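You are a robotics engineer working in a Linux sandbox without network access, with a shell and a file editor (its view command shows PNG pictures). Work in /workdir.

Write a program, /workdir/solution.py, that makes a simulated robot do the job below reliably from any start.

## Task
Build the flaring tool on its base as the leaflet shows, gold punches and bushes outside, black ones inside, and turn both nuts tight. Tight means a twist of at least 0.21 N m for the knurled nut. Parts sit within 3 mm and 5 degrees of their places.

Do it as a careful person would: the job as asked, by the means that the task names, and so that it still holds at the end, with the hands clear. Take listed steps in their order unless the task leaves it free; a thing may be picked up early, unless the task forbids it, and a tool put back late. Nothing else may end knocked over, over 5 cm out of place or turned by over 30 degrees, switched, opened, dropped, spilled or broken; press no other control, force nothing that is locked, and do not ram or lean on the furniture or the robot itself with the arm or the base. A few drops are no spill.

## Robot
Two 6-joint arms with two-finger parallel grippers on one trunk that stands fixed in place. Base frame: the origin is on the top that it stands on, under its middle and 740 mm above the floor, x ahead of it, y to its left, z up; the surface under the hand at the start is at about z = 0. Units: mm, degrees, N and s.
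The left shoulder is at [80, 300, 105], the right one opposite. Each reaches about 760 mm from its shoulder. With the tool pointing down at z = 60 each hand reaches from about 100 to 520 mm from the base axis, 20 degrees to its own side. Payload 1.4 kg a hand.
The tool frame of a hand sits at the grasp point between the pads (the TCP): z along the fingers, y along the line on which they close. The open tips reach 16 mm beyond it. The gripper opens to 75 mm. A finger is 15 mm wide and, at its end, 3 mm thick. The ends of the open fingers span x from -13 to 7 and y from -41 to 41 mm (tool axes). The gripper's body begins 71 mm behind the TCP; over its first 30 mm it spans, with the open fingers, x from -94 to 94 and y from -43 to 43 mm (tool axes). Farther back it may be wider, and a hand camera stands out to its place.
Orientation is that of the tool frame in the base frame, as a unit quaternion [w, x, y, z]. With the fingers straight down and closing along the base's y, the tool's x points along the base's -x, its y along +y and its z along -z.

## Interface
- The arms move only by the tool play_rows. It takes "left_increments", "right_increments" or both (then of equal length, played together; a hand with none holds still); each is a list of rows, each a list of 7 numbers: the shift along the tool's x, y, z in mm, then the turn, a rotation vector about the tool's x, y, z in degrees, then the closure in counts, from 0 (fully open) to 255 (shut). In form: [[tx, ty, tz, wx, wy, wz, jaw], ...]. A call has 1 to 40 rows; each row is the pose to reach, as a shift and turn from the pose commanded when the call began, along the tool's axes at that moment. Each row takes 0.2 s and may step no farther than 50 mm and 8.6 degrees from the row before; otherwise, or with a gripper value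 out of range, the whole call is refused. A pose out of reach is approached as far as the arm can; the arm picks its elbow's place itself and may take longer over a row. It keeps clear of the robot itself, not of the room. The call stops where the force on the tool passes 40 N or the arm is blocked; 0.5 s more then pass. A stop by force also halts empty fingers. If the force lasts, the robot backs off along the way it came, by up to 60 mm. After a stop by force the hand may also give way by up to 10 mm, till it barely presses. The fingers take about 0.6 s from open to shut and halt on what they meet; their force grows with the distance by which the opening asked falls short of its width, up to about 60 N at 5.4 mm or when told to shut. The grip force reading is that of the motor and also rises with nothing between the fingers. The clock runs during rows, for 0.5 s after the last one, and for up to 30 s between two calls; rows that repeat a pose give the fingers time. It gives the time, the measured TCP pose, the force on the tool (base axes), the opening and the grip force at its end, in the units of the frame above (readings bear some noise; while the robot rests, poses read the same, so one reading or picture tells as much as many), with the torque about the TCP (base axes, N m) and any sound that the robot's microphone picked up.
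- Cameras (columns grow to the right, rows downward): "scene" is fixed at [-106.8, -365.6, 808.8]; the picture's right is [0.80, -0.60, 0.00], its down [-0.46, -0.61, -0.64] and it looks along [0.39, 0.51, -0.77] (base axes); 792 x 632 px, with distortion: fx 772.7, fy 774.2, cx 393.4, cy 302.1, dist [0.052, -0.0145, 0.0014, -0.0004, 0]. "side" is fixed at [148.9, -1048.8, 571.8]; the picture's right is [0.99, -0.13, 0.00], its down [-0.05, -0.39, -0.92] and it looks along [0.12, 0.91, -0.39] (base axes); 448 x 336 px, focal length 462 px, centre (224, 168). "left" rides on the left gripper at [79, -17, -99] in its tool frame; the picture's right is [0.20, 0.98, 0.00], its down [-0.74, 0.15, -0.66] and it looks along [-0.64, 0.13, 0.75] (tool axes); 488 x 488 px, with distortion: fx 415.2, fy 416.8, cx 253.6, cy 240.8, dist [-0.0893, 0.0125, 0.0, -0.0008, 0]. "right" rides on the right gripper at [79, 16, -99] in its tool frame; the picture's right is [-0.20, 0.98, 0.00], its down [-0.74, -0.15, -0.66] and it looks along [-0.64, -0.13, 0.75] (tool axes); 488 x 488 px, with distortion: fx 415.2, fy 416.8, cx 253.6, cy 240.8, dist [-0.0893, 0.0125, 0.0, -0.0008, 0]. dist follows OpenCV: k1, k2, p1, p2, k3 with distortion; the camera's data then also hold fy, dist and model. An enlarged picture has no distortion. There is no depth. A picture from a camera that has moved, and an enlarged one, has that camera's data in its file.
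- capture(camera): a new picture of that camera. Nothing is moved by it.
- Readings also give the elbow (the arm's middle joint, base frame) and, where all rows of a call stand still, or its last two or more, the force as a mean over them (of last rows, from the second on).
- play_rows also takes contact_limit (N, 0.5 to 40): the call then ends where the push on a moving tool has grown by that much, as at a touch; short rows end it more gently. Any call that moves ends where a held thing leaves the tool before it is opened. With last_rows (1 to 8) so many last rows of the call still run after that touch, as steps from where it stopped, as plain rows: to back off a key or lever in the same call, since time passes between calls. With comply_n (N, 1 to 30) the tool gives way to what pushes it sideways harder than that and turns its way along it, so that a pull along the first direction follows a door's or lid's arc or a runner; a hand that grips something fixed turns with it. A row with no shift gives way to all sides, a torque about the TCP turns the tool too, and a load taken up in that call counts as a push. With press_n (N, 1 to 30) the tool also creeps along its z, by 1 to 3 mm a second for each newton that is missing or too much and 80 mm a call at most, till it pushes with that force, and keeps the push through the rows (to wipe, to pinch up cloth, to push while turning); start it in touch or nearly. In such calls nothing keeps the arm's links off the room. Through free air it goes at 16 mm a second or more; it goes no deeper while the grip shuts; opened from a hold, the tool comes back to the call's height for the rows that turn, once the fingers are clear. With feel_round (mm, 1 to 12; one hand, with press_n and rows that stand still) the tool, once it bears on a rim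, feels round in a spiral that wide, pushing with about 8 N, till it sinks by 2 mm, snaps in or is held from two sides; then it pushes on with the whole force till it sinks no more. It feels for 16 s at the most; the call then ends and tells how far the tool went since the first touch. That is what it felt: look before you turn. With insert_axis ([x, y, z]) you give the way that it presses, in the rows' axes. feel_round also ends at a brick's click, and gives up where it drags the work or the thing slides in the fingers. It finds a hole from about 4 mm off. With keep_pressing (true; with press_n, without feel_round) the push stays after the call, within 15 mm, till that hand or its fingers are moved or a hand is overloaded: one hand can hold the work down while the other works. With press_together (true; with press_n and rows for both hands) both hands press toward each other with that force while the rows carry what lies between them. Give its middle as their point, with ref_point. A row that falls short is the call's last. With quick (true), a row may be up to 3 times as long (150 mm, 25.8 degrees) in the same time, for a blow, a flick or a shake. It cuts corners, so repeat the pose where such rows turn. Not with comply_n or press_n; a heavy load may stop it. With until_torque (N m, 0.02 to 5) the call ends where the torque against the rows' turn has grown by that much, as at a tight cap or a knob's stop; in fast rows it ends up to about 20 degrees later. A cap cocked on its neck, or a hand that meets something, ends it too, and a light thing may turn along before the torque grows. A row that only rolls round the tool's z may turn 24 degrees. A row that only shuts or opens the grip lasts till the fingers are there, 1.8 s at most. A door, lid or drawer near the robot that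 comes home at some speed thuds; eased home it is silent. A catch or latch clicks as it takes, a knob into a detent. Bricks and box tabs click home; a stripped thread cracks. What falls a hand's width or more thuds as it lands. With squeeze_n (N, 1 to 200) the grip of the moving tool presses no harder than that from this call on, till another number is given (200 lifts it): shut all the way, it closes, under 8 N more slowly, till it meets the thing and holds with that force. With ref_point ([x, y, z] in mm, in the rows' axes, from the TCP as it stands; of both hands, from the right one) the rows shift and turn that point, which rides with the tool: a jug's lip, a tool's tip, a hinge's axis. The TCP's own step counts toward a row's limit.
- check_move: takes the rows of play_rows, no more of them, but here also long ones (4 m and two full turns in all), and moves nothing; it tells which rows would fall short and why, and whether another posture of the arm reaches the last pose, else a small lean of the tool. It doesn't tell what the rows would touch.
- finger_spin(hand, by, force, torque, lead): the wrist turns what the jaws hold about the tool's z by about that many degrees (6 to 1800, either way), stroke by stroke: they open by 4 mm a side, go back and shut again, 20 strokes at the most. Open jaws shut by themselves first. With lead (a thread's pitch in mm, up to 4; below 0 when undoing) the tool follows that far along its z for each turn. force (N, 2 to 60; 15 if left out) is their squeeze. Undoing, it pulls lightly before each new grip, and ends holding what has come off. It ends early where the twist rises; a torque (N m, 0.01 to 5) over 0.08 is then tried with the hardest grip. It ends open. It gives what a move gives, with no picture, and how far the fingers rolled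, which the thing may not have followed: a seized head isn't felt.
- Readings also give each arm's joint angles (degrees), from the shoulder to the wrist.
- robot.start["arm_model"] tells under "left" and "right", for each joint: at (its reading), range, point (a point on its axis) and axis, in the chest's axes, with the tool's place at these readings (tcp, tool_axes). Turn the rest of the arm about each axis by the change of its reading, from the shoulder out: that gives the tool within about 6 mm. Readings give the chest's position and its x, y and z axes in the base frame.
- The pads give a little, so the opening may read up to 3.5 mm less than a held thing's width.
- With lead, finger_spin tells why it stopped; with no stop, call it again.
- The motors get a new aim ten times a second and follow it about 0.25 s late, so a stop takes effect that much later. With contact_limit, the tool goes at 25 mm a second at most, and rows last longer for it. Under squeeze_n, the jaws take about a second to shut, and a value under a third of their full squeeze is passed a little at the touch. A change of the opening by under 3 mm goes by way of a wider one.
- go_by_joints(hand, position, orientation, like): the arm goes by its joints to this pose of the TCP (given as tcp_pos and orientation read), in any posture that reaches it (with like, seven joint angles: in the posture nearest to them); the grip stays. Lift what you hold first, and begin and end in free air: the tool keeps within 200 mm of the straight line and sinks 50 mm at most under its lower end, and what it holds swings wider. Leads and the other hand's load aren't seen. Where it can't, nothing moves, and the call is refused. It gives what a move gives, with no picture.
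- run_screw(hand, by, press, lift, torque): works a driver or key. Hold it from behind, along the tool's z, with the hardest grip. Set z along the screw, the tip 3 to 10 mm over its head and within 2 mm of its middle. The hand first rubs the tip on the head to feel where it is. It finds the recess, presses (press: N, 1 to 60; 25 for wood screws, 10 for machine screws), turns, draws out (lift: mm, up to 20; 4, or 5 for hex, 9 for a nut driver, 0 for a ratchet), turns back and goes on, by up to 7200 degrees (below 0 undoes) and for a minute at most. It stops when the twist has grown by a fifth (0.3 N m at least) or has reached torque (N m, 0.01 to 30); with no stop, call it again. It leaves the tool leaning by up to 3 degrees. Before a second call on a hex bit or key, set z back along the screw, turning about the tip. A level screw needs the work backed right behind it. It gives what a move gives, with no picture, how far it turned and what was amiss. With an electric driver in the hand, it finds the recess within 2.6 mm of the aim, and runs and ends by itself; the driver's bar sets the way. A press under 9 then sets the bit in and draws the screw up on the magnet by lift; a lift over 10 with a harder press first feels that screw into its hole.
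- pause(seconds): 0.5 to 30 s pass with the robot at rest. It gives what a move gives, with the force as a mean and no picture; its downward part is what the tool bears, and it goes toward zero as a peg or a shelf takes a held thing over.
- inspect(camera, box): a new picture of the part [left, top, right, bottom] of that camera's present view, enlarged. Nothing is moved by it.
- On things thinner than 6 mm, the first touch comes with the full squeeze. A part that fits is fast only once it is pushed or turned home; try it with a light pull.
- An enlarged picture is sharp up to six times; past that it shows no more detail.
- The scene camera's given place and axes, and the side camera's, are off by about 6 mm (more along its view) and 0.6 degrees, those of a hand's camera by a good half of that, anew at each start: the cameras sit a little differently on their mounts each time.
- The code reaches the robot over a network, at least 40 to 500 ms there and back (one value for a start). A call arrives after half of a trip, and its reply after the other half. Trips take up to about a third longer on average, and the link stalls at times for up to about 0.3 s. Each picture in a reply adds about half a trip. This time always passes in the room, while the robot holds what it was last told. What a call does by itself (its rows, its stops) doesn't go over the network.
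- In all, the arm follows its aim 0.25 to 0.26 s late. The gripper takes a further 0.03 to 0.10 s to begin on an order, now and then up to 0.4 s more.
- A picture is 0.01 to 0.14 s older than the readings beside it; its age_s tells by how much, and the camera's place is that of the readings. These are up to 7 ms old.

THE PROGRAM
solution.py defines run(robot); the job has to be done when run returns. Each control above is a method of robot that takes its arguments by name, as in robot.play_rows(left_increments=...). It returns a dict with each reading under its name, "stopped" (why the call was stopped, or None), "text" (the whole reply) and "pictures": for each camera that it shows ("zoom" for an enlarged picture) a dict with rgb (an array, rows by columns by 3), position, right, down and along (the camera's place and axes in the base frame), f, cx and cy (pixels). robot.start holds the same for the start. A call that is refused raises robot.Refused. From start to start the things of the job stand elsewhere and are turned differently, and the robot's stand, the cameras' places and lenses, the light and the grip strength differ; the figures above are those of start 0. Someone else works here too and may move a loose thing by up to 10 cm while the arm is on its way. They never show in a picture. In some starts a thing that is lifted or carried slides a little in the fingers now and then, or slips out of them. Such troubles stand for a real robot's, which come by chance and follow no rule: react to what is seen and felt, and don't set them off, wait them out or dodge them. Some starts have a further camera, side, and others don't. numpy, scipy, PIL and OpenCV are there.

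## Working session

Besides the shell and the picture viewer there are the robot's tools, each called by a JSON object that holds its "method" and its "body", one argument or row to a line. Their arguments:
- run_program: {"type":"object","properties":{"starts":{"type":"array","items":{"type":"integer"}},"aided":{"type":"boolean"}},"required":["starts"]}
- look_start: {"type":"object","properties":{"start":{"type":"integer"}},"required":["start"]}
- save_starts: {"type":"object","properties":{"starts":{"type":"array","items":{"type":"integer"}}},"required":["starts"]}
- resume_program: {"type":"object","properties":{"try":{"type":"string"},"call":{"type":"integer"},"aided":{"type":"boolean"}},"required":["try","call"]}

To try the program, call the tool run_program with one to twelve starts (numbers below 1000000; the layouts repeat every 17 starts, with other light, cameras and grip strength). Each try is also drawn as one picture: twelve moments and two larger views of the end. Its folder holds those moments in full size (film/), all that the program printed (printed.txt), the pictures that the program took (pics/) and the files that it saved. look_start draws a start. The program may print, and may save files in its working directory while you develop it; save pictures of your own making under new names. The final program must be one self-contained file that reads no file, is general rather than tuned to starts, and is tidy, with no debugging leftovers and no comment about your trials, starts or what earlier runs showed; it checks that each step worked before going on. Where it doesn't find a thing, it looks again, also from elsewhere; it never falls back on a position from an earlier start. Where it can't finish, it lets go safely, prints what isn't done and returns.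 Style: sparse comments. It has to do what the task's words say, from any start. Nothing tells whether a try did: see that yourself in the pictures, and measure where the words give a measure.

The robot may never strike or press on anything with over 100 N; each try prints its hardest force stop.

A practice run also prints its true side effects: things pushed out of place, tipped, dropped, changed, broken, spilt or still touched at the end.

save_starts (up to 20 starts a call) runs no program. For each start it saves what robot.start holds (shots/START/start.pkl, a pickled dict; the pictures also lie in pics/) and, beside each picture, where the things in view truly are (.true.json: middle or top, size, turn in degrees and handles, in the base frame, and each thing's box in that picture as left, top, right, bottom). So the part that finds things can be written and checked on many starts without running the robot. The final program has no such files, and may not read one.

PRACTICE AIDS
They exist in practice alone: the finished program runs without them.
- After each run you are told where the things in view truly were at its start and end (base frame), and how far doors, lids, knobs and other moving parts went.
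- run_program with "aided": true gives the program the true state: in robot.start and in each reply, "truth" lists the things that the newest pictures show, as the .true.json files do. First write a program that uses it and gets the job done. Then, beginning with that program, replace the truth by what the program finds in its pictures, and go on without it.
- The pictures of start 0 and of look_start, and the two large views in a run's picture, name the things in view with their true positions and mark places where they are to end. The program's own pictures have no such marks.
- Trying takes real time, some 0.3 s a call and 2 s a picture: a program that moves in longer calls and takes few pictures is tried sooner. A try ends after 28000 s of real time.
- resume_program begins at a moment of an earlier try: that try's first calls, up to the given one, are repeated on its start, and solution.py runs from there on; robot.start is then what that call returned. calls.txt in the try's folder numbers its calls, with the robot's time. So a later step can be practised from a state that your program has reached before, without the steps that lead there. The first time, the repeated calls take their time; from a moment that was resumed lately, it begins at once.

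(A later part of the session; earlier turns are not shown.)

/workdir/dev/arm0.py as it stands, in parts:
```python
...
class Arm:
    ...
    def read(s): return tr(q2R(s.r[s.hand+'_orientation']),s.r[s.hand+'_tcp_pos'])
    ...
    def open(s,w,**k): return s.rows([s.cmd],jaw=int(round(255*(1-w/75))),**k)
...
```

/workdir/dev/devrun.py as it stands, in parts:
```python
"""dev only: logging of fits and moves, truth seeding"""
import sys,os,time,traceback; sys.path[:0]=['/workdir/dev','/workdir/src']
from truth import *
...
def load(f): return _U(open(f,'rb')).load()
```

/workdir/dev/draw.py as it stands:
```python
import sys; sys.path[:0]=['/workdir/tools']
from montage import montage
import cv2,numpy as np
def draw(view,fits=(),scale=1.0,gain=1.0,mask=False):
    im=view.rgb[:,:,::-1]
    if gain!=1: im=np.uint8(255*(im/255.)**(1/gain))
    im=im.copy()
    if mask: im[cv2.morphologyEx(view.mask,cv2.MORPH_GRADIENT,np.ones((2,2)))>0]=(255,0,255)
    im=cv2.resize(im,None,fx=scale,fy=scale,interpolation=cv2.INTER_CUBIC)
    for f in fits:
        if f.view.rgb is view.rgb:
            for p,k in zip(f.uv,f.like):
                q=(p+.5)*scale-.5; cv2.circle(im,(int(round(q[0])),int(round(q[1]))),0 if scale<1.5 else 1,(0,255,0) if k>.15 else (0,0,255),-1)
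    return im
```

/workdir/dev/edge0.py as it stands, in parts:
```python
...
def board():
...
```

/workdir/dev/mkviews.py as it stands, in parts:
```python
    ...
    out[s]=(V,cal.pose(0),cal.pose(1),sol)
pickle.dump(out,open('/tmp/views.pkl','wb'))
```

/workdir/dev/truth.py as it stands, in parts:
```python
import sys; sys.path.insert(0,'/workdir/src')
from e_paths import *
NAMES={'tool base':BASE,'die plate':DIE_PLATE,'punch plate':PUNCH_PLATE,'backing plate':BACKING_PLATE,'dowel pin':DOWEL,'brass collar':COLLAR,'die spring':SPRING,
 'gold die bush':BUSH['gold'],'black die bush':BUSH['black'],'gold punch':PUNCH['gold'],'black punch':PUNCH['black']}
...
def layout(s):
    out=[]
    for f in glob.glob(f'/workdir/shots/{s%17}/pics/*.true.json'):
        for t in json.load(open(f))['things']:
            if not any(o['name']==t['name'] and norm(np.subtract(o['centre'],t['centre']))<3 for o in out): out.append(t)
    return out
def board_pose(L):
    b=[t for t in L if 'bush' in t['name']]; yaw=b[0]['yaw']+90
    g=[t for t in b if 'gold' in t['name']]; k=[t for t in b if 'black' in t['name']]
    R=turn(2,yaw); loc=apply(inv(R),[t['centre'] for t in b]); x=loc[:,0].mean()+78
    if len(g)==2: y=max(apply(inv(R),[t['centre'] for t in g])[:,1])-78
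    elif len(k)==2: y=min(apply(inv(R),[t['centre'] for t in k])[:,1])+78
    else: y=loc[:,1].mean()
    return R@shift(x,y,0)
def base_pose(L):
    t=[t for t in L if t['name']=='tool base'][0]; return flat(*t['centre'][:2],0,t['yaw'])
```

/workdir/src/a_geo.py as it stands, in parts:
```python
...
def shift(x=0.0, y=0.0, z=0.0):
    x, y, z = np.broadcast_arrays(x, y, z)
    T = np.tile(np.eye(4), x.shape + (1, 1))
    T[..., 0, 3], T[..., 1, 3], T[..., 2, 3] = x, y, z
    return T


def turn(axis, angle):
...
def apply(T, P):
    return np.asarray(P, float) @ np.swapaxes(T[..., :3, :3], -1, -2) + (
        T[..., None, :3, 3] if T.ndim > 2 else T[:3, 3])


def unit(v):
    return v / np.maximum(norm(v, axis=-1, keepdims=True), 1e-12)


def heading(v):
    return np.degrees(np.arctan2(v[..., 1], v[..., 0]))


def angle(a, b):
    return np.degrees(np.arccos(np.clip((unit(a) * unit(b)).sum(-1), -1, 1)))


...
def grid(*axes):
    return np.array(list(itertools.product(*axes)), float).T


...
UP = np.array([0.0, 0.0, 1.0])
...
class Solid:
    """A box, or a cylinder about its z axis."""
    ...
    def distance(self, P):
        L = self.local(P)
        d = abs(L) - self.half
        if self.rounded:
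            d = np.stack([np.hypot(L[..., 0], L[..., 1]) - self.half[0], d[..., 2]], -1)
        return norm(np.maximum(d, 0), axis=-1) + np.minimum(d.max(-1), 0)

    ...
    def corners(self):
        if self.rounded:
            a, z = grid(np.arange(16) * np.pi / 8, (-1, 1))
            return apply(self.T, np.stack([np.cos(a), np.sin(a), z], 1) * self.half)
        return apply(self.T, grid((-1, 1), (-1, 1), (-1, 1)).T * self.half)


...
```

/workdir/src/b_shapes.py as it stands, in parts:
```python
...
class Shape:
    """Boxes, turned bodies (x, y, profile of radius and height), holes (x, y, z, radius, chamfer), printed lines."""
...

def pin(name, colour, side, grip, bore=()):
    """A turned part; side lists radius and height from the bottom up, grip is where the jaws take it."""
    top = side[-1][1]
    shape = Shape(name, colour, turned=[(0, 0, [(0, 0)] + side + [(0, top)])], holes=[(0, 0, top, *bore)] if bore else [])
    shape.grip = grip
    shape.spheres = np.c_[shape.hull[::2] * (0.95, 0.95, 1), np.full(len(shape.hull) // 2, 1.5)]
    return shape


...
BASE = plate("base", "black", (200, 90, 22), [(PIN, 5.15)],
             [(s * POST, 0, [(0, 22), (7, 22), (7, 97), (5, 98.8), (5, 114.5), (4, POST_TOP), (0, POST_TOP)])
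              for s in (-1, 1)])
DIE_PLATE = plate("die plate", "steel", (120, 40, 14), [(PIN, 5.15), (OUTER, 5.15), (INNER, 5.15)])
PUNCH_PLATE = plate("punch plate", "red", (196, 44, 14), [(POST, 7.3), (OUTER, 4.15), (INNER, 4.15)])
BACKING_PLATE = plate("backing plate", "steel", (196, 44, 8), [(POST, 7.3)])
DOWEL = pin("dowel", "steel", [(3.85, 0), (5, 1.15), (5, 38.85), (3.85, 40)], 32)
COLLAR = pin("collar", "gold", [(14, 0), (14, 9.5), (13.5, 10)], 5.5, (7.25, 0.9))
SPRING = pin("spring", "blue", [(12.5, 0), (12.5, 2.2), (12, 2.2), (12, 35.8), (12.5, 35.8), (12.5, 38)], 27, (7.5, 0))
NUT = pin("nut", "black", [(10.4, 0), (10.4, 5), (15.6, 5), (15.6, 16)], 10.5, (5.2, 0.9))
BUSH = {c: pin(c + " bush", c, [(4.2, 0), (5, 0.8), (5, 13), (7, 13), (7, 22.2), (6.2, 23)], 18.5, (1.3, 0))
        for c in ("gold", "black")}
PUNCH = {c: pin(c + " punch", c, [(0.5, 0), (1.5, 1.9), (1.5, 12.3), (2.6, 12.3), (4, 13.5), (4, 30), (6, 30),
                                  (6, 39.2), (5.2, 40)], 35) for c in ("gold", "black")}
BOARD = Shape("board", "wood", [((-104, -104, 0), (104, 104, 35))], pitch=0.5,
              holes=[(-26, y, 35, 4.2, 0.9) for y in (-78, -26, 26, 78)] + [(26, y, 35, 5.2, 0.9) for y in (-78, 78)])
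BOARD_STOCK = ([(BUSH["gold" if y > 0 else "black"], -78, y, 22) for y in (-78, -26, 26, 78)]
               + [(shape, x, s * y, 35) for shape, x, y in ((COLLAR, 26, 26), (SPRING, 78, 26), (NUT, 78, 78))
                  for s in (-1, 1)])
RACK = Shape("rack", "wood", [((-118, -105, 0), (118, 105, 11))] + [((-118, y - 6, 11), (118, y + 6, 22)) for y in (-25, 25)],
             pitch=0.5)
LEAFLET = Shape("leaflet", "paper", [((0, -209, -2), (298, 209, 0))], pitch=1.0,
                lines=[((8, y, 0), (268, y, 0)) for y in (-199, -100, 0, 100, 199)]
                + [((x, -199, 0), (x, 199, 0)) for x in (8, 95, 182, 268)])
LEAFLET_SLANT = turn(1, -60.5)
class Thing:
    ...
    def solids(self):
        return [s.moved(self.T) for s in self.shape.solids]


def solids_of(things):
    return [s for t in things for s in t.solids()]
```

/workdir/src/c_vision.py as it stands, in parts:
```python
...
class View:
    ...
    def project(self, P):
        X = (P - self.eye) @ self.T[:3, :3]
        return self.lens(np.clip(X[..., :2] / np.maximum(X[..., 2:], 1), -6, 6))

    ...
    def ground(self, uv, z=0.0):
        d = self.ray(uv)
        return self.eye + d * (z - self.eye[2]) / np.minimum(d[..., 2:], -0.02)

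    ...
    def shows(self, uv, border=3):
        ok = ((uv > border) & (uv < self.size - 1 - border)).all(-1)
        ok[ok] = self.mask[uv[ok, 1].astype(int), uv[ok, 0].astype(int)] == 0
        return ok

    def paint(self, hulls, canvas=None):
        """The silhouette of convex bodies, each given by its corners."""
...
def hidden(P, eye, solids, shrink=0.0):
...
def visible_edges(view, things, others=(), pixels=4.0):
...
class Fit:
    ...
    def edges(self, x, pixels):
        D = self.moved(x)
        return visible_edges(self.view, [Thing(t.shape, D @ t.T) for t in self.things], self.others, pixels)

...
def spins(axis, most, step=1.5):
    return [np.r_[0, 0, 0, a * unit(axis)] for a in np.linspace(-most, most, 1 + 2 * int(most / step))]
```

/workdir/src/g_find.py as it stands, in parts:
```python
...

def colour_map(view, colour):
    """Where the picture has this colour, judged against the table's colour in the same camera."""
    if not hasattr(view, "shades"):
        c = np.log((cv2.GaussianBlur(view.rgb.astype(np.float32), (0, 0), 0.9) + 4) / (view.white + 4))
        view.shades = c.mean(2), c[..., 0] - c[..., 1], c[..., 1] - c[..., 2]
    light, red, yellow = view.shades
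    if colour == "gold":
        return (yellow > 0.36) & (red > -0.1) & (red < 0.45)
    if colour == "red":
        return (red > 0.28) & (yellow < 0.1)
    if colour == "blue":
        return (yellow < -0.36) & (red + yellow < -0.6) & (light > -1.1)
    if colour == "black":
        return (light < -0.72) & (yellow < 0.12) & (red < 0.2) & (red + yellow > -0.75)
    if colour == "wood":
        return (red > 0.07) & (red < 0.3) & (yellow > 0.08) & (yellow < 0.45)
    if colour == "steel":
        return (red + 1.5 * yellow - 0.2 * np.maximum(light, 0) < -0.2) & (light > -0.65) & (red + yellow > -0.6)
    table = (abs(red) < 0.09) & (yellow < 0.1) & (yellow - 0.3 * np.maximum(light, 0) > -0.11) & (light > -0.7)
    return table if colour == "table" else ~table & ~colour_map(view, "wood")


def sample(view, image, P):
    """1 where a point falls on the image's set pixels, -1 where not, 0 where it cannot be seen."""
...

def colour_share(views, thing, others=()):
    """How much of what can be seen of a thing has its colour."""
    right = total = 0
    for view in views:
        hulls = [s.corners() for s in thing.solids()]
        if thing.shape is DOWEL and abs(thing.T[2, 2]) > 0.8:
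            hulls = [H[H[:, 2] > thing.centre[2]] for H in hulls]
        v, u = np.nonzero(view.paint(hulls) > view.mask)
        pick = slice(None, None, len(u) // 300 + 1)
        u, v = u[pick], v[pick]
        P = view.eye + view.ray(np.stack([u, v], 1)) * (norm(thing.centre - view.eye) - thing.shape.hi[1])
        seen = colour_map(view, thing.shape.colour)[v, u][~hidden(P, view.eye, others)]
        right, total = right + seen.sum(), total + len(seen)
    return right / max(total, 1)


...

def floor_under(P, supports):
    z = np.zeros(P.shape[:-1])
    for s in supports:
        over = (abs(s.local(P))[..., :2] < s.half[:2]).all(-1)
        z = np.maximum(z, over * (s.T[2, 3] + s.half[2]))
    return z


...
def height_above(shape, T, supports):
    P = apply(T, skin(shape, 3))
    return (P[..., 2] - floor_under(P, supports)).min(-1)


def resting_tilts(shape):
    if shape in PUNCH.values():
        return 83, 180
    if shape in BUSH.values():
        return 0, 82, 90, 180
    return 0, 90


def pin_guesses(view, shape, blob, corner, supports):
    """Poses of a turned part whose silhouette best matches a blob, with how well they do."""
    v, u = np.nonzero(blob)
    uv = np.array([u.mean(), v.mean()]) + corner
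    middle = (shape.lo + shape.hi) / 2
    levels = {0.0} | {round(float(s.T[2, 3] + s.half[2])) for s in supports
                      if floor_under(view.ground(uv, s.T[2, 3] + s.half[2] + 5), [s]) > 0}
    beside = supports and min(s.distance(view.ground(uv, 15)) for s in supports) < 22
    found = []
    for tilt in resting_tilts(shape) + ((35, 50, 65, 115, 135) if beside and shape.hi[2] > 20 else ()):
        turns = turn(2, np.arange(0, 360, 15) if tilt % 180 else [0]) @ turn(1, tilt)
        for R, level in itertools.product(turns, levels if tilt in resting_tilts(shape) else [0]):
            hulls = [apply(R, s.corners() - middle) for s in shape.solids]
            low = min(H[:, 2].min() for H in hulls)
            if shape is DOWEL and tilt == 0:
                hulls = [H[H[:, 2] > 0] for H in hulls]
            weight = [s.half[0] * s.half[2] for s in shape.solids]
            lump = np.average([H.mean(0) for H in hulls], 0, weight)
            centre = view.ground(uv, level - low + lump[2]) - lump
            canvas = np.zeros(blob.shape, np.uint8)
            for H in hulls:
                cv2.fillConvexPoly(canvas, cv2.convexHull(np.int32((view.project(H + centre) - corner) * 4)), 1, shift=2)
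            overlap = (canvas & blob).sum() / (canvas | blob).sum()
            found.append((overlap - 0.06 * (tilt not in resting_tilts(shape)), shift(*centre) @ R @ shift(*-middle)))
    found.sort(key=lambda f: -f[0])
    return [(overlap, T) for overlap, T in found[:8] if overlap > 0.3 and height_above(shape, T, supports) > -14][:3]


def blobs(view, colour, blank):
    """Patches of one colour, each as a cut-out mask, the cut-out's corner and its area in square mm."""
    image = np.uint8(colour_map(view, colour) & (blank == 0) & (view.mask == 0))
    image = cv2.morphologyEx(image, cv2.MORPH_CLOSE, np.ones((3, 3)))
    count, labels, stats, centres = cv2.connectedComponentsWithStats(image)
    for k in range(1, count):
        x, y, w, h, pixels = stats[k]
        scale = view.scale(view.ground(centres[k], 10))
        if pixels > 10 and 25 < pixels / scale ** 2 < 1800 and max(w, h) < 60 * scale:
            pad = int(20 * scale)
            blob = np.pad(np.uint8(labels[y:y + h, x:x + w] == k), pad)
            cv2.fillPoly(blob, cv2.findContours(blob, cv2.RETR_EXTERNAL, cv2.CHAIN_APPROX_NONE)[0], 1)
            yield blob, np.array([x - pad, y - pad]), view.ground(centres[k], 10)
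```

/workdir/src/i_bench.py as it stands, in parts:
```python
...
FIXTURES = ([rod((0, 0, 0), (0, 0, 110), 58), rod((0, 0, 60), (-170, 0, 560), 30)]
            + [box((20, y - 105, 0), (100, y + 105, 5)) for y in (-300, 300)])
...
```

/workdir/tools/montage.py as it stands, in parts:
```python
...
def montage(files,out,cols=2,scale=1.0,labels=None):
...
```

View /tmp/m.jpg

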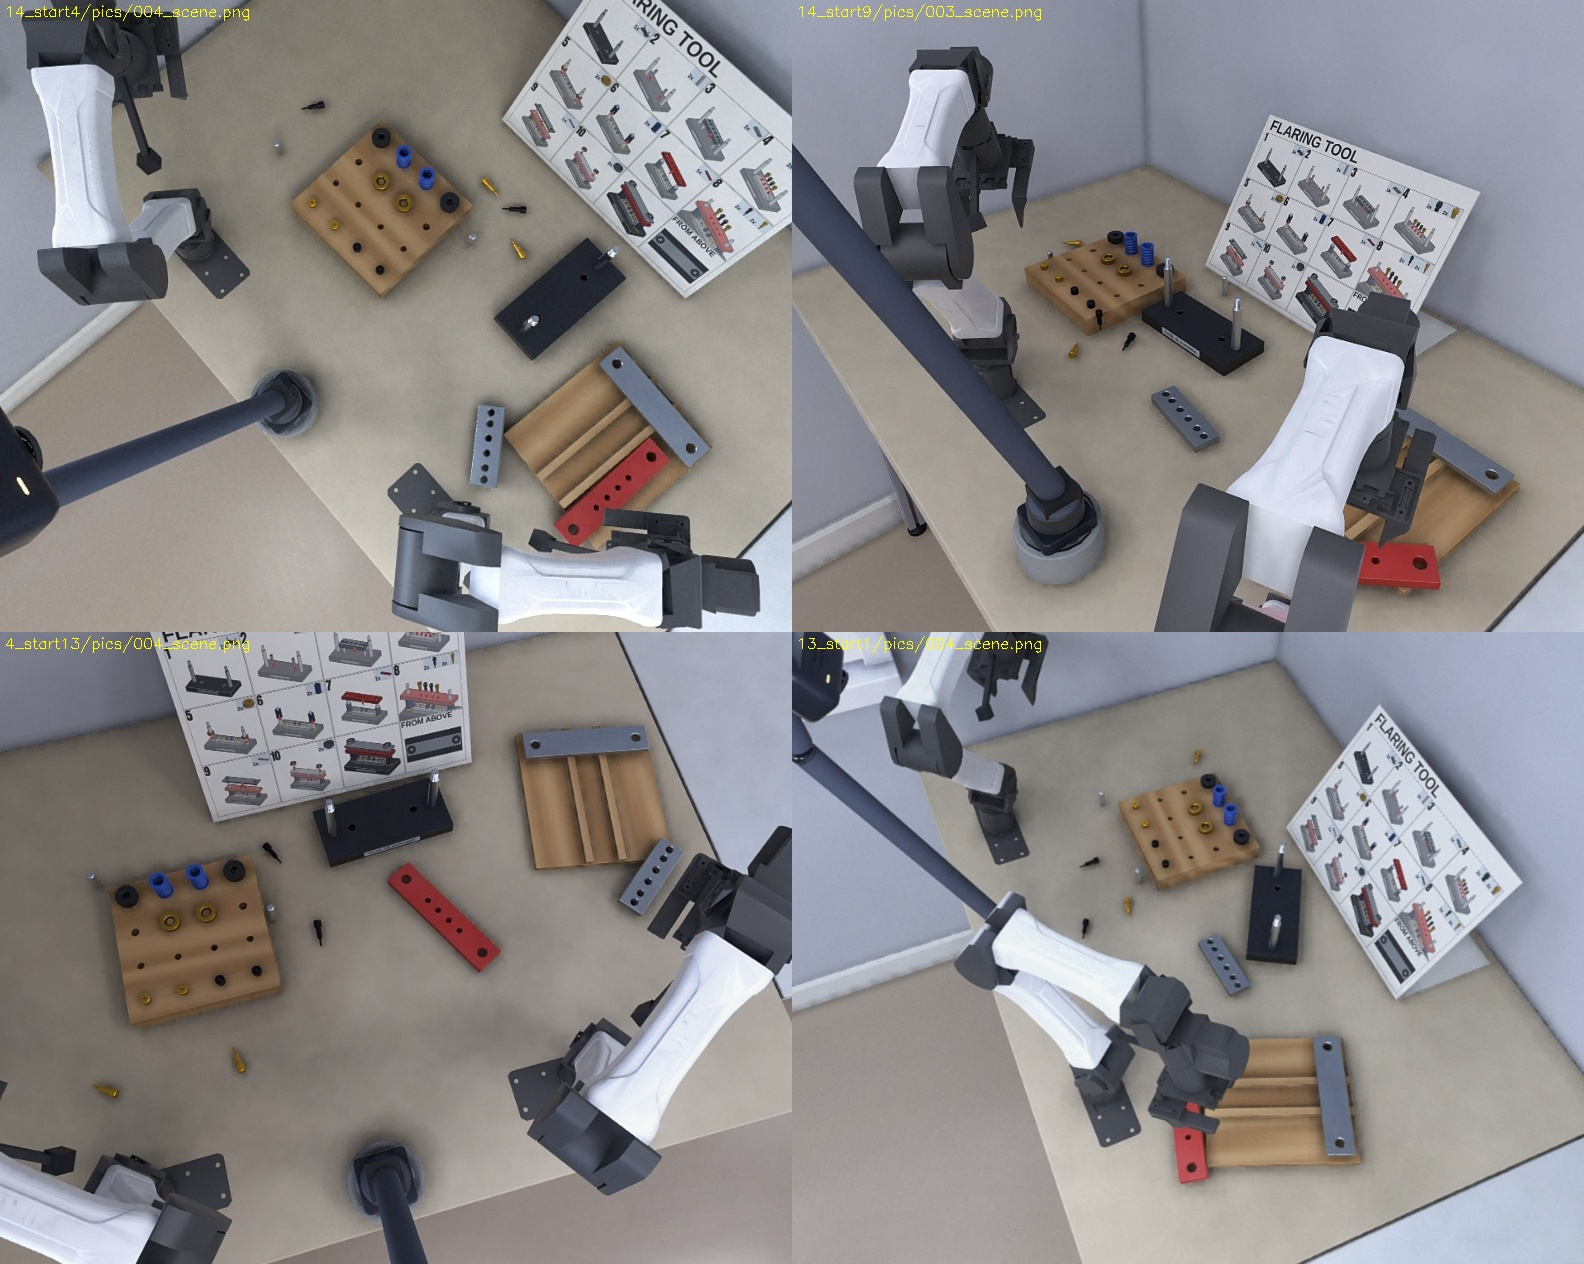

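```bash
cd /workdir; python - <<'E'
s=open('src/g_find.py').read()
a=s.index('def colour_share'); b=s.index('def floor_under')
s=s[:a]+'''def colour_share(view, thing, others=()):
    """How much of what can be seen of a thing has its colour."""
    hulls = [s.corners() for s in thing.solids()[:None if thing.shape.round else 1]]
    if thing.shape is DOWEL and abs(thing.T[2, 2]) > 0.8:
        hulls = [H[H[:, 2] > thing.centre[2]] for H in hulls]
    v, u = np.nonzero(view.paint(hulls) > view.mask)
    pick = slice(None, None, len(u) // 300 + 1)
    u, v = u[pick], v[pick]
    P = view.eye + view.ray(np.stack([u, v], 1)) * (norm(thing.centre - view.eye) - thing.shape.hi[1])
    seen = colour_map(view, thing.shape.colour)[v, u][~hidden(P, view.eye, others)]
    return seen.sum() / max(len(seen), 1)


def seen_share(view, thing, others=()):
    P = apply(thing.T, thing.shape.edges[::len(thing.shape.edges) // 60, 0])
    return (view.shows(view.project(P)) & ~hidden(P + 3 * unit(view.eye - P), view.eye, others, 1.0)).mean()


def slab_guesses(view, shape, z, blank, count=3):
    """The level poses, with the underside at z, at which a big thing's top best covers its colour."""
    lo, hi = shape.solids[0].corners().min(0), shape.solids[0].corners().max(0)
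    x, y = grid(np.linspace(lo[0] + 5, hi[0] - 5, 10), np.linspace(lo[1] + 5, hi[1] - 5, 5))
    inner = np.stack([x, y, np.full_like(x, hi[2])], 1)
    rim = (abs(x - x.mean()) > np.ptp(x) / 2.01, abs(y) > np.ptp(y) / 2.01)
    outer = np.concatenate([inner[rim[k]] + 15 * np.sign(inner[rim[k]] - inner.mean(0)) * np.eye(3)[k] for k in (0, 1)])
    image = colour_map(view, shape.colour) & (blank == 0)
    if shape is LEAFLET:
        x, y = grid(np.arange(470, 680, 10), np.arange(-350, 400, 12))
        outer = apply(inv(LEAFLET_SLANT), [(-12, y, 0) for y in np.linspace(-200, 200, 14)])
        outer = np.concatenate([outer, grid((10, 30, 50, 70), (-238, -222, 222, 238), [0]).T])
        turns, inner = turn(2, np.arange(-15, 16, 2.5)) @ LEAFLET_SLANT, grid((4, 40, 90, 140), np.linspace(-203, 203, 16), [0]).T
    else:
        step = hi[1] / 9 + 3
        x, y = grid(np.arange(*TABLE[0], step), np.arange(*TABLE[1], step))
        near = cv2.dilate(image.astype(np.uint8), np.ones((7, 7)))
        ok = np.any([sample(view, near, np.stack([x + d, y + d, 0 * x + z + hi[2]], 1)) > 0 for d in (0, 12, -12)], 0)
        x, y, turns = x[ok], y[ok], turn(2, np.arange(0, 90 if shape is BOARD else 180, 5))
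    at = np.stack([x, y, 0 * x + z], 1)
    score = np.array([sample(view, image, at[:, None] + apply(R, inner)).mean(1)
                      - sample(view, image, at[:, None] + apply(R, outer)).mean(1) for R in turns])
    found = []
    while len(found) < count and score.size and score.max() > 0.45:
        k, i = np.unravel_index(score.argmax(), score.shape)
        found.append(shift(*at[i]) @ turns[k])
        score[:, norm(at - at[i], axis=1) < 35] = -2
    return found


def stocked(board):
    return [Thing(shape, board.T @ shift(x, y, z), board) for shape, x, y, z in BOARD_STOCK]


def find_slab(view, shape, known):
    """The best place of a big thing in a view, or None."""
    others = solids_of(known)
    alike = [t for t in known if t.shape.colour == shape.colour or t.shape is LEAFLET]
    blank = view.paint([s.corners() for s in solids_of(alike)])
    loose = shape in PLATES
    best, found = 1.05 if shape is not RACK else 0.85, None
    for T in slab_guesses(view, shape, 10 * loose, blank, 1 if shape is LEAFLET else 3):
        group = [Thing(shape, T)]
        if shape is BOARD:
            group = max(([b] + stocked(b) for b in (Thing(shape, T @ R) for R in turn(2, [0, 90, 180, 270]))),
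                        key=lambda g: sum(sample(view, colour_map(view, t.shape.colour),
                                                 t.centre + grid((-7, 0, 7), (-7, 0, 7), [5]).T).sum() for t in g[1:]))
        spread = (12, 12, 10, 6, 5, 3) if loose else (12, 12, 5, 0.7, 0.7, 3)
        fit = Fit(view, group, spread, others, T[:3, :3] if loose else np.eye(3), 5, 16, spins(UP, 4.5), 2)
        thing = Thing(shape, fit.T)
        worth = fit.support + min(colour_share(view, thing, others), 0.7) * 0.7
        log('      slab', shape.name, thing.centre, round(fit.support, 2), round(colour_share(view, thing, others), 2), round(seen_share(view, thing), 2))
        if worth > best and seen_share(view, thing) > 0.4:
            best, found = worth, thing
    return found


'''+s[b:]
s=s.replace('''def colour_map(view''','''TABLE = np.array([(40.0, 720.0), (-640.0, 720.0)])


def colour_map(view''',1)
a=s.index('def pin_guesses'); b=s.index('def blobs')
s=s[:a]+'''def pin_guesses(view, shape, blob, corner, supports):
    """Poses of a turned part whose silhouette best matches a blob, with how well they do."""
    v, u = np.nonzero(blob)
    uv = np.array([u.mean(), v.mean()]) + corner
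    middle = (shape.lo + shape.hi) / 2
    near = [s for s in supports if min(s.distance(view.ground(uv, z)) for z in (10, 40)) < 22]
    levels = {0} | {round(s.T[2, 3] + s.extent[2]) for s in near}
    stances = list(itertools.product(resting_tilts(shape), levels))
    stances += [(0, level - shape.shank) for level in levels if 0 < shape.shank < level]
    leaning = [(tilt, 0) for tilt in (35, 50, 65, 115, 135) if near and shape.hi[2] > 20]
    found = []
    for tilt, level in stances + leaning:
        for R in turn(2, np.arange(0, 360, 15) if tilt % 180 else [0]) @ turn(1, tilt):
            hulls = [apply(R, s.corners() - middle) for s in shape.solids]
            low = min(H[:, 2].min() for H in hulls)
            if shape is DOWEL and tilt == 0:
                hulls = [H[H[:, 2] > 0] for H in hulls]
            lump = np.average([H.mean(0) for H in hulls], 0, [s.half[0] * s.half[2] for s in shape.solids])
            centre = view.ground(uv, level - low + lump[2]) - lump
            canvas = np.zeros(blob.shape, np.uint8)
            for H in hulls:
                cv2.fillConvexPoly(canvas, cv2.convexHull(np.int32((view.project(H + centre) - corner) * 4)), 1, shift=2)
            overlap = (canvas & blob).sum() / (canvas | blob).sum()
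            found.append((overlap - 0.06 * ((tilt, level) in leaning), tilt, level, shift(*centre) @ R @ shift(*-middle)))
    found.sort(key=lambda f: -f[0])
    out = []
    for overlap, tilt, level, T in found[:40]:
        sunk = shape.shank * (tilt == 0) + 4 + 6 * ((tilt, level) in leaning)
        if overlap > max(0.25, found[0][0] - 0.2) and sum(o[1:3] == (tilt, level) for o in out) < 2:
            if -sunk < height_above(shape, T, near) < 4 or tilt == 0 and level > 0 and level not in levels:
                out.append((overlap, tilt, level, T))
    return [(overlap - 0.06 * ((tilt, level) in leaning), T) for overlap, tilt, level, T in out[:4]]


'''+s[b:]
s+='''

def find_pins(view, shapes, known):
    """The turned parts of these shapes that a view shows besides the known things."""
    others, found = solids_of(known), []
    supports = solids_of(t for t in known if not t.shape.round and t.shape is not LEAFLET)
    for colour in sorted({shape.colour for shape in shapes}):
        alike = [t for t in known if t.shape.colour == colour or t.shape in (LEAFLET, BASE) and colour != "blue"
                 or t.shape.round]
        blank = view.paint([Solid(s.T, s.half + 2.5, s.rounded).corners() for s in solids_of(alike)])
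        for blob, corner, at in blobs(view, colour, blank):
            if not ((TABLE[:, 0] < at[:2]) & (at[:2] < TABLE[:, 1])).all():
                continue
            best, thing = 0.0, None
            for shape in (s for s in PINS if s.colour == colour):
                for overlap, T in pin_guesses(view, shape, blob, corner, supports):
                    lying = abs(T[2, 2]) < 0.94
                    fit = Fit(view, [Thing(shape, T)], (4, 4, 1, 1 + 2 * lying, 1 + 2 * lying, 8), others, reach=2,
                              search=5, tries=spins(UP, 8 * lying, 4), keep=1)
                    worth = fit.score + fit.support / 2 + overlap / 2
                    if worth > best and fit.support > 0.45 and seen_share(view, Thing(shape, fit.T), others) > 0.6:
                        best, thing = worth, Thing(shape, fit.T)
            if thing:
                log('      pin', thing.shape.name, thing.centre, round(best, 2), 'tilt', round(angle(thing.T[:3, 2], UP)), round(heading(thing.T[:3, 2])))
            if best > 0.8 and thing.shape in shapes:
                found.append((best, thing))
    return [thing for _, thing in sorted(found, key=lambda f: -f[0])]
'''
open('src/g_find.py','w').write(s)
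s=open('src/b_shapes.py').read()
s=s.replace('''def pin(name, colour, side, grip, bore=()):
    """A turned part; side lists radius and height from the bottom up, grip is where the jaws take it."""''','''def pin(name, colour, side, grip, bore=(), shank=0):
    """A turned part; side lists radius and height from the bottom up, grip is where the jaws take it."""''')
s=s.replace("    shape.grip = grip\n","    shape.grip, shape.shank = grip, shank\n")
s=s.replace("(3.85, 40)], 32)","(3.85, 40)], 32, shank=16)").replace("18.5, (1.3, 0))","18.5, (1.3, 0), 13)").replace("(5.2, 40)], 35)","(5.2, 40)], 35, shank=30)")
s=s.replace('BOARD = Shape(','''PLATES = [DIE_PLATE, PUNCH_PLATE, BACKING_PLATE]
PINS = [DOWEL, COLLAR, SPRING, NUT, *BUSH.values(), *PUNCH.values()]
BOARD = Shape(''',1)
open('src/b_shapes.py','w').write(s)
E
cat > dev/t_find.py <<'E'
import sys,time,builtins; sys.path[:0]=['/workdir/dev','/workdir/src']
from truth import *
from draw import *
from i_bench import *
np.set_printoptions(linewidth=200,suppress=True,precision=0)
V_=len(sys.argv)>1 and sys.argv[1]=='v'
builtins.log=print if V_ else lambda *a:0
D=pickle.load(open('/tmp/views.pkl','rb')); ims=[]
for s,(V,B,A,sol) in D.items():
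    if len(sys.argv)>2 and str(s) not in sys.argv[2:]: continue
    lay=layout(s); t0=time.time()
    for v in V: v.tone=View({'f':1,'cx':0,'cy':0,'rgb':v.rgb},v.T).tone
    S=V[:10]
    for v in S: v.paint([x.corners() for x in sol+FIXTURES],v.mask)
    x,y=grid(np.arange(120,520,8),np.arange(-330,500,8)); uv=S[0].project(np.stack([x,y,0*x],1)); u,w=uv[S[0].shows(uv)].astype(int).T
    for v in S: v.white=np.median(S[0].rgb[w,u],0)
    print('start',s); things=[]
    def rep(t):
        tr=[np.array(x['centre']) for x in lay if NAMES.get(x['name']) is t.shape]
        return '%s%s'%(t.shape.name,min((t.centre-c for c in tr),key=norm) if tr else t.centre)+('t%d/%d'%(angle(t.T[:3,2],UP),heading(t.T[:3,2])) if t.shape in PLATES+PINS else '')
    for shape in (LEAFLET,BOARD,BASE):
        t=find_slab(S[0],shape,things)
        if t: things+=[t]+(stocked(t) if shape is BOARD else [])
        else: print('  MISSING',shape.name)
    print('  ',[rep(t) for t in things if not t.shape.round],round(time.time()-t0,1))
    g=[Thing(BOARD,board_pose(lay)),Thing(BASE,base_pose(lay))]; g+=stocked(g[0])
    f=Fit(S[0],g,(10,10,10,.8,.8,.8),reach=4,search=25,tries=spins(UP,1.5))
    for v in S: v.T=inv(f.move)@v.T
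    things=g+[Thing(t.shape,inv(f.move)@t.T) for t in things if t.shape is LEAFLET]; n=len(things)
    for shape in (PUNCH_PLATE,BACKING_PLATE,DIE_PLATE,RACK):
        t=find_slab(S[0],shape,things)
        if t: things+=[t]
        else: print('  MISSING',shape.name)
    print('  ',round(f.support,2),[rep(t) for t in things[n:]],round(time.time()-t0,1)); n=len(things)
    for v in S[1:]: things+=find_pins(v,[DOWEL,*PUNCH.values()],things)
    print('  ',[rep(t) for t in things[n:]],round(time.time()-t0,1))
    im=S[0].rgb[:,:,::-1].copy()
    for t in things:
        for p in visible_edges(S[0],[t],[],3)[1]: im[int(p[1]+.5),int(p[0]+.5)]=(0,255,0)
    ims.append(im)
montage(ims,'/tmp/m.jpg',3,0.66)
E
python dev/t_find.py
```

```text
start 1
   ['leaflet[ 645. -132.  134.]', 'board[381. 137.  19.]', 'base[-13.   9.  -1.]'] 3.5
  MISSING punch plate
   0.88 ['backing plate[  4.   6. -10.]t2/174', 'die plate[-2. -3.  8.]t0/42', 'rack[ 307. -432.   11.]'] 12.0
   ['gold punch[ 1. -2. -0.]t83/60', 'dowel[1. 0. 0.]t0/16', 'black punch[ 1.  0. -0.]t82/0', 'gold punch[ 1.  0. -0.]t83/72', 'dowel[1. 0. 0.]t0/-18'] 21.6
start 13
   ['leaflet[679. -83. 130.]', 'board[409. 186.  25.]', 'base[16.  6.  3.]'] 3.9
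   0.9 ['punch plate[-2.  1.  6.]t1/0', 'backing plate[  6.  -6. -11.]t1/145', 'die plate[-2.  0.  4.]t3/137', 'rack[ 473. -464.   12.]'] 10.5
   ['black punch[ 0. -1. -0.]t82/26', 'dowel[ 0. -0.  0.]t0/140', 'dowel[ 0. -0.  0.]t0/164', 'gold punch[ 0. -0. -0.]t82/-168', 'gold punch[-0. -0. -0.]t83/-125', 'black punch[-0. -1. -0.]t83/-4'] 21.3
start 14
   ['leaflet[648.  68. 138.]', 'board[382. 258.  27.]', 'base[  2. -12.   4.]'] 3.0
  MISSING die plate
  MISSING rack
   0.95 ['punch plate[ 5.  1. -9.]t2/-150', 'backing plate[  8.   0. -11.]t3/-57'] 11.8
   ['dowel[ 1. -1.  0.]t0/78', 'black punch[-0. -3. -0.]t82/-111', 'gold punch[ 0. -3. -0.]t82/-73', 'gold punch[ 1. -2. -0.]t82/-12', 'dowel[ 1. -2.  0.]t0/97'] 15.9
start 15
  MISSING board
   ['leaflet[607. 161. 139.]', 'base[1. 5. 0.]'] 3.7
   0.92 ['punch plate[-1. -3.  6.]t1/125', 'backing plate[ 5.  2. -8.]t1/-152', 'die plate[-0. -3.  9.]t2/100', 'rack[ 436. -184.    9.]'] 13.7
   ['dowel[  2.  14. -15.]t90/-98', 'black punch[-0. -1. -0.]t83/120', 'gold punch[-0. -1. -0.]t83/-43', 'gold punch[-2. -1. -0.]t82/146'] 22.3
start 3
   ['leaflet[611. 134. 132.]', 'board[348. 431.  15.]', 'base[ 3.  4. -3.]'] 3.4
   0.89 ['punch plate[-1. -2.  6.]t1/65', 'backing plate[  4.   2. -10.]t1/-137', 'die plate[-0. -0.  7.]t3/-41', 'rack[ 315. -172.    9.]'] 12.3
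   ['dowel[1. 0. 0.]t0/3', 'gold punch[-0. -1. -0.]t83/119', 'gold punch[ 0. -0. -0.]t82/176', 'black punch[ 0. -0. -0.]t82/-129', 'black punch[ 1.  1. -0.]t83/105', 'dowel[1. 0. 0.]t0/18'] 22.5
start 4
   ['leaflet[658. -98. 135.]', 'board[321. 126.  15.]', 'base[ 2. -9. -2.]'] 2.9
   0.9 ['punch plate[ 0.  0. -2.]t1/-46', 'backing plate[ 3. -2. -9.]t3/135', 'die plate[-2.  3.  1.]t3/106', 'rack[ 333. -310.   11.]'] 8.7
   ['dowel[ 1. -2.  0.]t0/53', 'dowel[-213. -126.  -15.]t89/0', 'black punch[ 1. -1. -0.]t83/-48', 'black punch[ 1. -3. -0.]t83/-32', 'gold punch[ 1. -1. -0.]t82/90', 'dowel[ 0. -0.  0.]t0/92', 'gold punch[-0. -0. -0.]t82/-103', 'black punch[-309. -249.   39.]t179/-138'] 23.6
start 9
  MISSING leaflet
   ['board[352. 429.  22.]', 'base[10.  2.  3.]'] 3.4
  MISSING punch plate
  MISSING die plate
  MISSING rack
   0.93 ['backing plate[-225.  215.  -14.]t5/23'] 14.0
   ['gold punch[-0. -0.  0.]t82/-134', 'gold punch[ 1. -1. -0.]t82/-56', 'dowel[-27. -56.  35.]t0/17', 'black punch[ 0.  0. -0.]t83/29', 'black punch[ 0.  0. -0.]t0/-85', 'black punch[396.  80.   0.]t81/-140', 'dowel[ 102. -108.  -15.]t90/-155', 'black punch[345. -78.   0.]t82/-144'] 24.1
```

```bash
cd /workdir; python dev/t_find.py v 15 9 14 4 | grep -v "^   \[" | cut -c1-110 | grep -v "pin.*tilt 8[23] " | head -90; python - <<'E'
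import cv2; i=cv2.imread('/tmp/m.jpg'); print(i.shape)
E
```

```text
start 14
      slab leaflet [648.  68. 138.] 0.84 0.99 0.98
      slab board [382. 258.  27.] 0.95 0.77 1.0
      slab board [382. 210.  22.] 0.58 0.62 1.0
      slab board [386. 291.  16.] 0.33 0.7 1.0
      slab base [227.  41.  62.] 0.86 0.92 0.93
      slab base [254.  59.  60.] 0.38 0.83 1.0
      slab base [218.  28.  61.] 0.39 0.93 0.82
      slab punch plate [ 424. -323.   20.] 0.92 0.93 0.72
      slab punch plate [ 435. -299.   15.] 0.43 0.8 0.82
      slab punch plate [ 416. -345.   19.] 0.35 0.78 0.75
      slab backing plate [ 507. -354.   15.] 0.86 0.94 1.0
      slab backing plate [ 642. -117.   18.] 0.35 0.72 1.0
      slab backing plate [ 520. -329.   10.] 0.34 0.84 1.0
      slab die plate [664. -96.  22.] 0.2 0.99 1.0
      slab die plate [ 627. -106.   21.] 0.21 0.93 1.0
      slab die plate [ 331. -461.   17.] 0.3 0.85 0.51
  MISSING die plate
      slab rack [ 390. -323.   10.] 0.2 0.5 0.62
      slab rack [ 393. -261.   11.] 0.18 0.38 0.72
      slab rack [ 467. -343.   12.] 0.27 0.3 0.74
  MISSING rack
   0.95 ['punch plate[ 5.  1. -9.]t2/-150', 'backing plate[  8.   0. -11.]t3/-57'] 11.4
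      pin dowel [304. 411.  20.] 1.46 tilt 0 79
      pin dowel [377. 434.  20.] 1.22 tilt 0 97
start 15
      slab leaflet [607. 161. 139.] 0.96 0.99 0.9
      slab board [ 390. -188.   18.] 0.28 0.52 0.93
      slab board [ 420. -184.   18.] 0.3 0.54 1.0
      slab board [ 382. -116.   18.] 0.16 0.39 1.0
  MISSING board
      slab base [456. 171.  58.] 0.9 0.88 1.0
      slab base [454. 191.  58.] 0.38 0.82 1.0
      slab base [456. 147.  60.] 0.34 0.78 1.0
      slab punch plate [270.  90.  13.] 0.9 0.96 1.0
      slab punch plate [240. 121.  16.] 0.45 0.75 1.0
      slab punch plate [299.  57.  15.] 0.43 0.73 1.0
      slab backing plate [ 524. -174.   18.] 0.88 0.9 1.0
      slab backing plate [ 524. -148.   13.] 0.26 0.83 1.0
      slab backing plate [ 171. -114.   11.] 0.32 0.51 1.0
      slab die plate [160. -92.  16.] 0.83 0.9 1.0
      slab die plate [649. -35.  19.] 0.14 0.98 1.0
      slab die plate [ 166. -114.   18.] 0.59 0.72 1.0
      slab rack [ 436. -184.    9.] 0.89 0.53 1.0
      slab rack [ 393. -189.    9.] 0.38 0.52 0.95
      slab rack [ 390. -240.   11.] 0.14 0.46 0.87
   0.92 ['punch plate[-1. -3.  6.]t1/125', 'backing plate[ 5.  2. -8.]t1/-152', 'die plate[-0. -3.  9.]t2/100'
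      pin dowel [174. 543.   5.] 1.03 tilt 90 -99
      pin dowel [310. 574.   5.] 0.78 tilt 90 -106
      pin black bush [510. -97.  22.] 0.78 tilt 0 156
      pin black bush [511. -96.  20.] 0.77 tilt 0 -180
start 4
      slab leaflet [658. -98. 135.] 0.96 0.97 0.85
      slab board [321. 126.  15.] 0.92 0.86 1.0
      slab board [269. 123.  17.] 0.39 0.7 1.0
      slab board [371. 128.  16.] 0.41 0.65 1.0
      slab base [ 435. -175.   56.] 0.83 0.91 1.0
      slab base [ 491. -177.   59.] 0.38 0.7 1.0
      slab base [ 414. -175.   58.] 0.41 0.83 1.0
      slab punch plate [ 278. -426.   17.] 0.74 0.92 0.75
      slab punch plate [ 322. -427.   17.] 0.38 0.68 0.89
      slab punch plate [ 253. -424.   20.] 0.44 0.95 0.69
      slab backing plate [ 417. -379.   17.] 0.88 0.93 1.0
      slab backing plate [ 416. -416.   12.] 0.3 0.76 1.0
      slab backing plate [ 419. -354.   16.] 0.43 0.82 1.0
      slab die plate [ 187. -253.   14.] 0.82 0.92 1.0
      slab die plate [ 205. -239.   16.] 0.48 0.7 1.0
      slab die plate [ 152. -277.   17.] 0.37 0.7 0.74
      slab rack [ 333. -310.   11.] 0.49 0.53 1.0
      slab rack [ 316. -378.   11.] 0.42 0.58 0.87
      slab rack [ 301. -285.   11.] 0.2 0.53 1.0
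   0.9 ['punch plate[ 0.  0. -2.]t1/-46', 'backing plate[ 3. -2. -9.]t3/135', 'die plate[-2.  3.  1.]t3/106', 
      pin dowel [265. 328.  20.] 1.18 tilt 0 54
      pin dowel [ 51. 204.   5.] 1.05 tilt 90 0
      pin black punch [ 224. -222.   44.] 0.76 tilt 180 -101
      pin dowel [394.  -2.  20.] 1.38 tilt 0 93
      pin nut [ 230. -260.   38.] 0.76 tilt 88 -94
      pin black punch [ 211. -233.   44.] 0.77 tilt 180 -104
      pin black punch [ 177. -258.   44.] 0.84 tilt 180 -138
      pin black punch [ 160. -272.   44.] 0.72 tilt 180 20
      pin black punch [ 148. -285.   44.] 0.7 tilt 180 -20
      pin black bush [ 418. -297.   20.] 0.95 tilt 0 169
      pin nut [ 235. -261.   28.] 0.71 tilt 89 -95
      pin black bush [ 407. -457.   24.] 0.74 tilt 0 122
start 9
      slab leaflet [621. 276. 132.] 0.41 0.9 0.87
  MISSING leaflet
      slab board [352. 429.  22.] 0.94 0.78 1.0
      slab board [345. 418.  22.] 0.52 0.75 1.0
      slab board [374. 426.  15.] 0.3 0.72 1.0
(834, 1569, 3)
```

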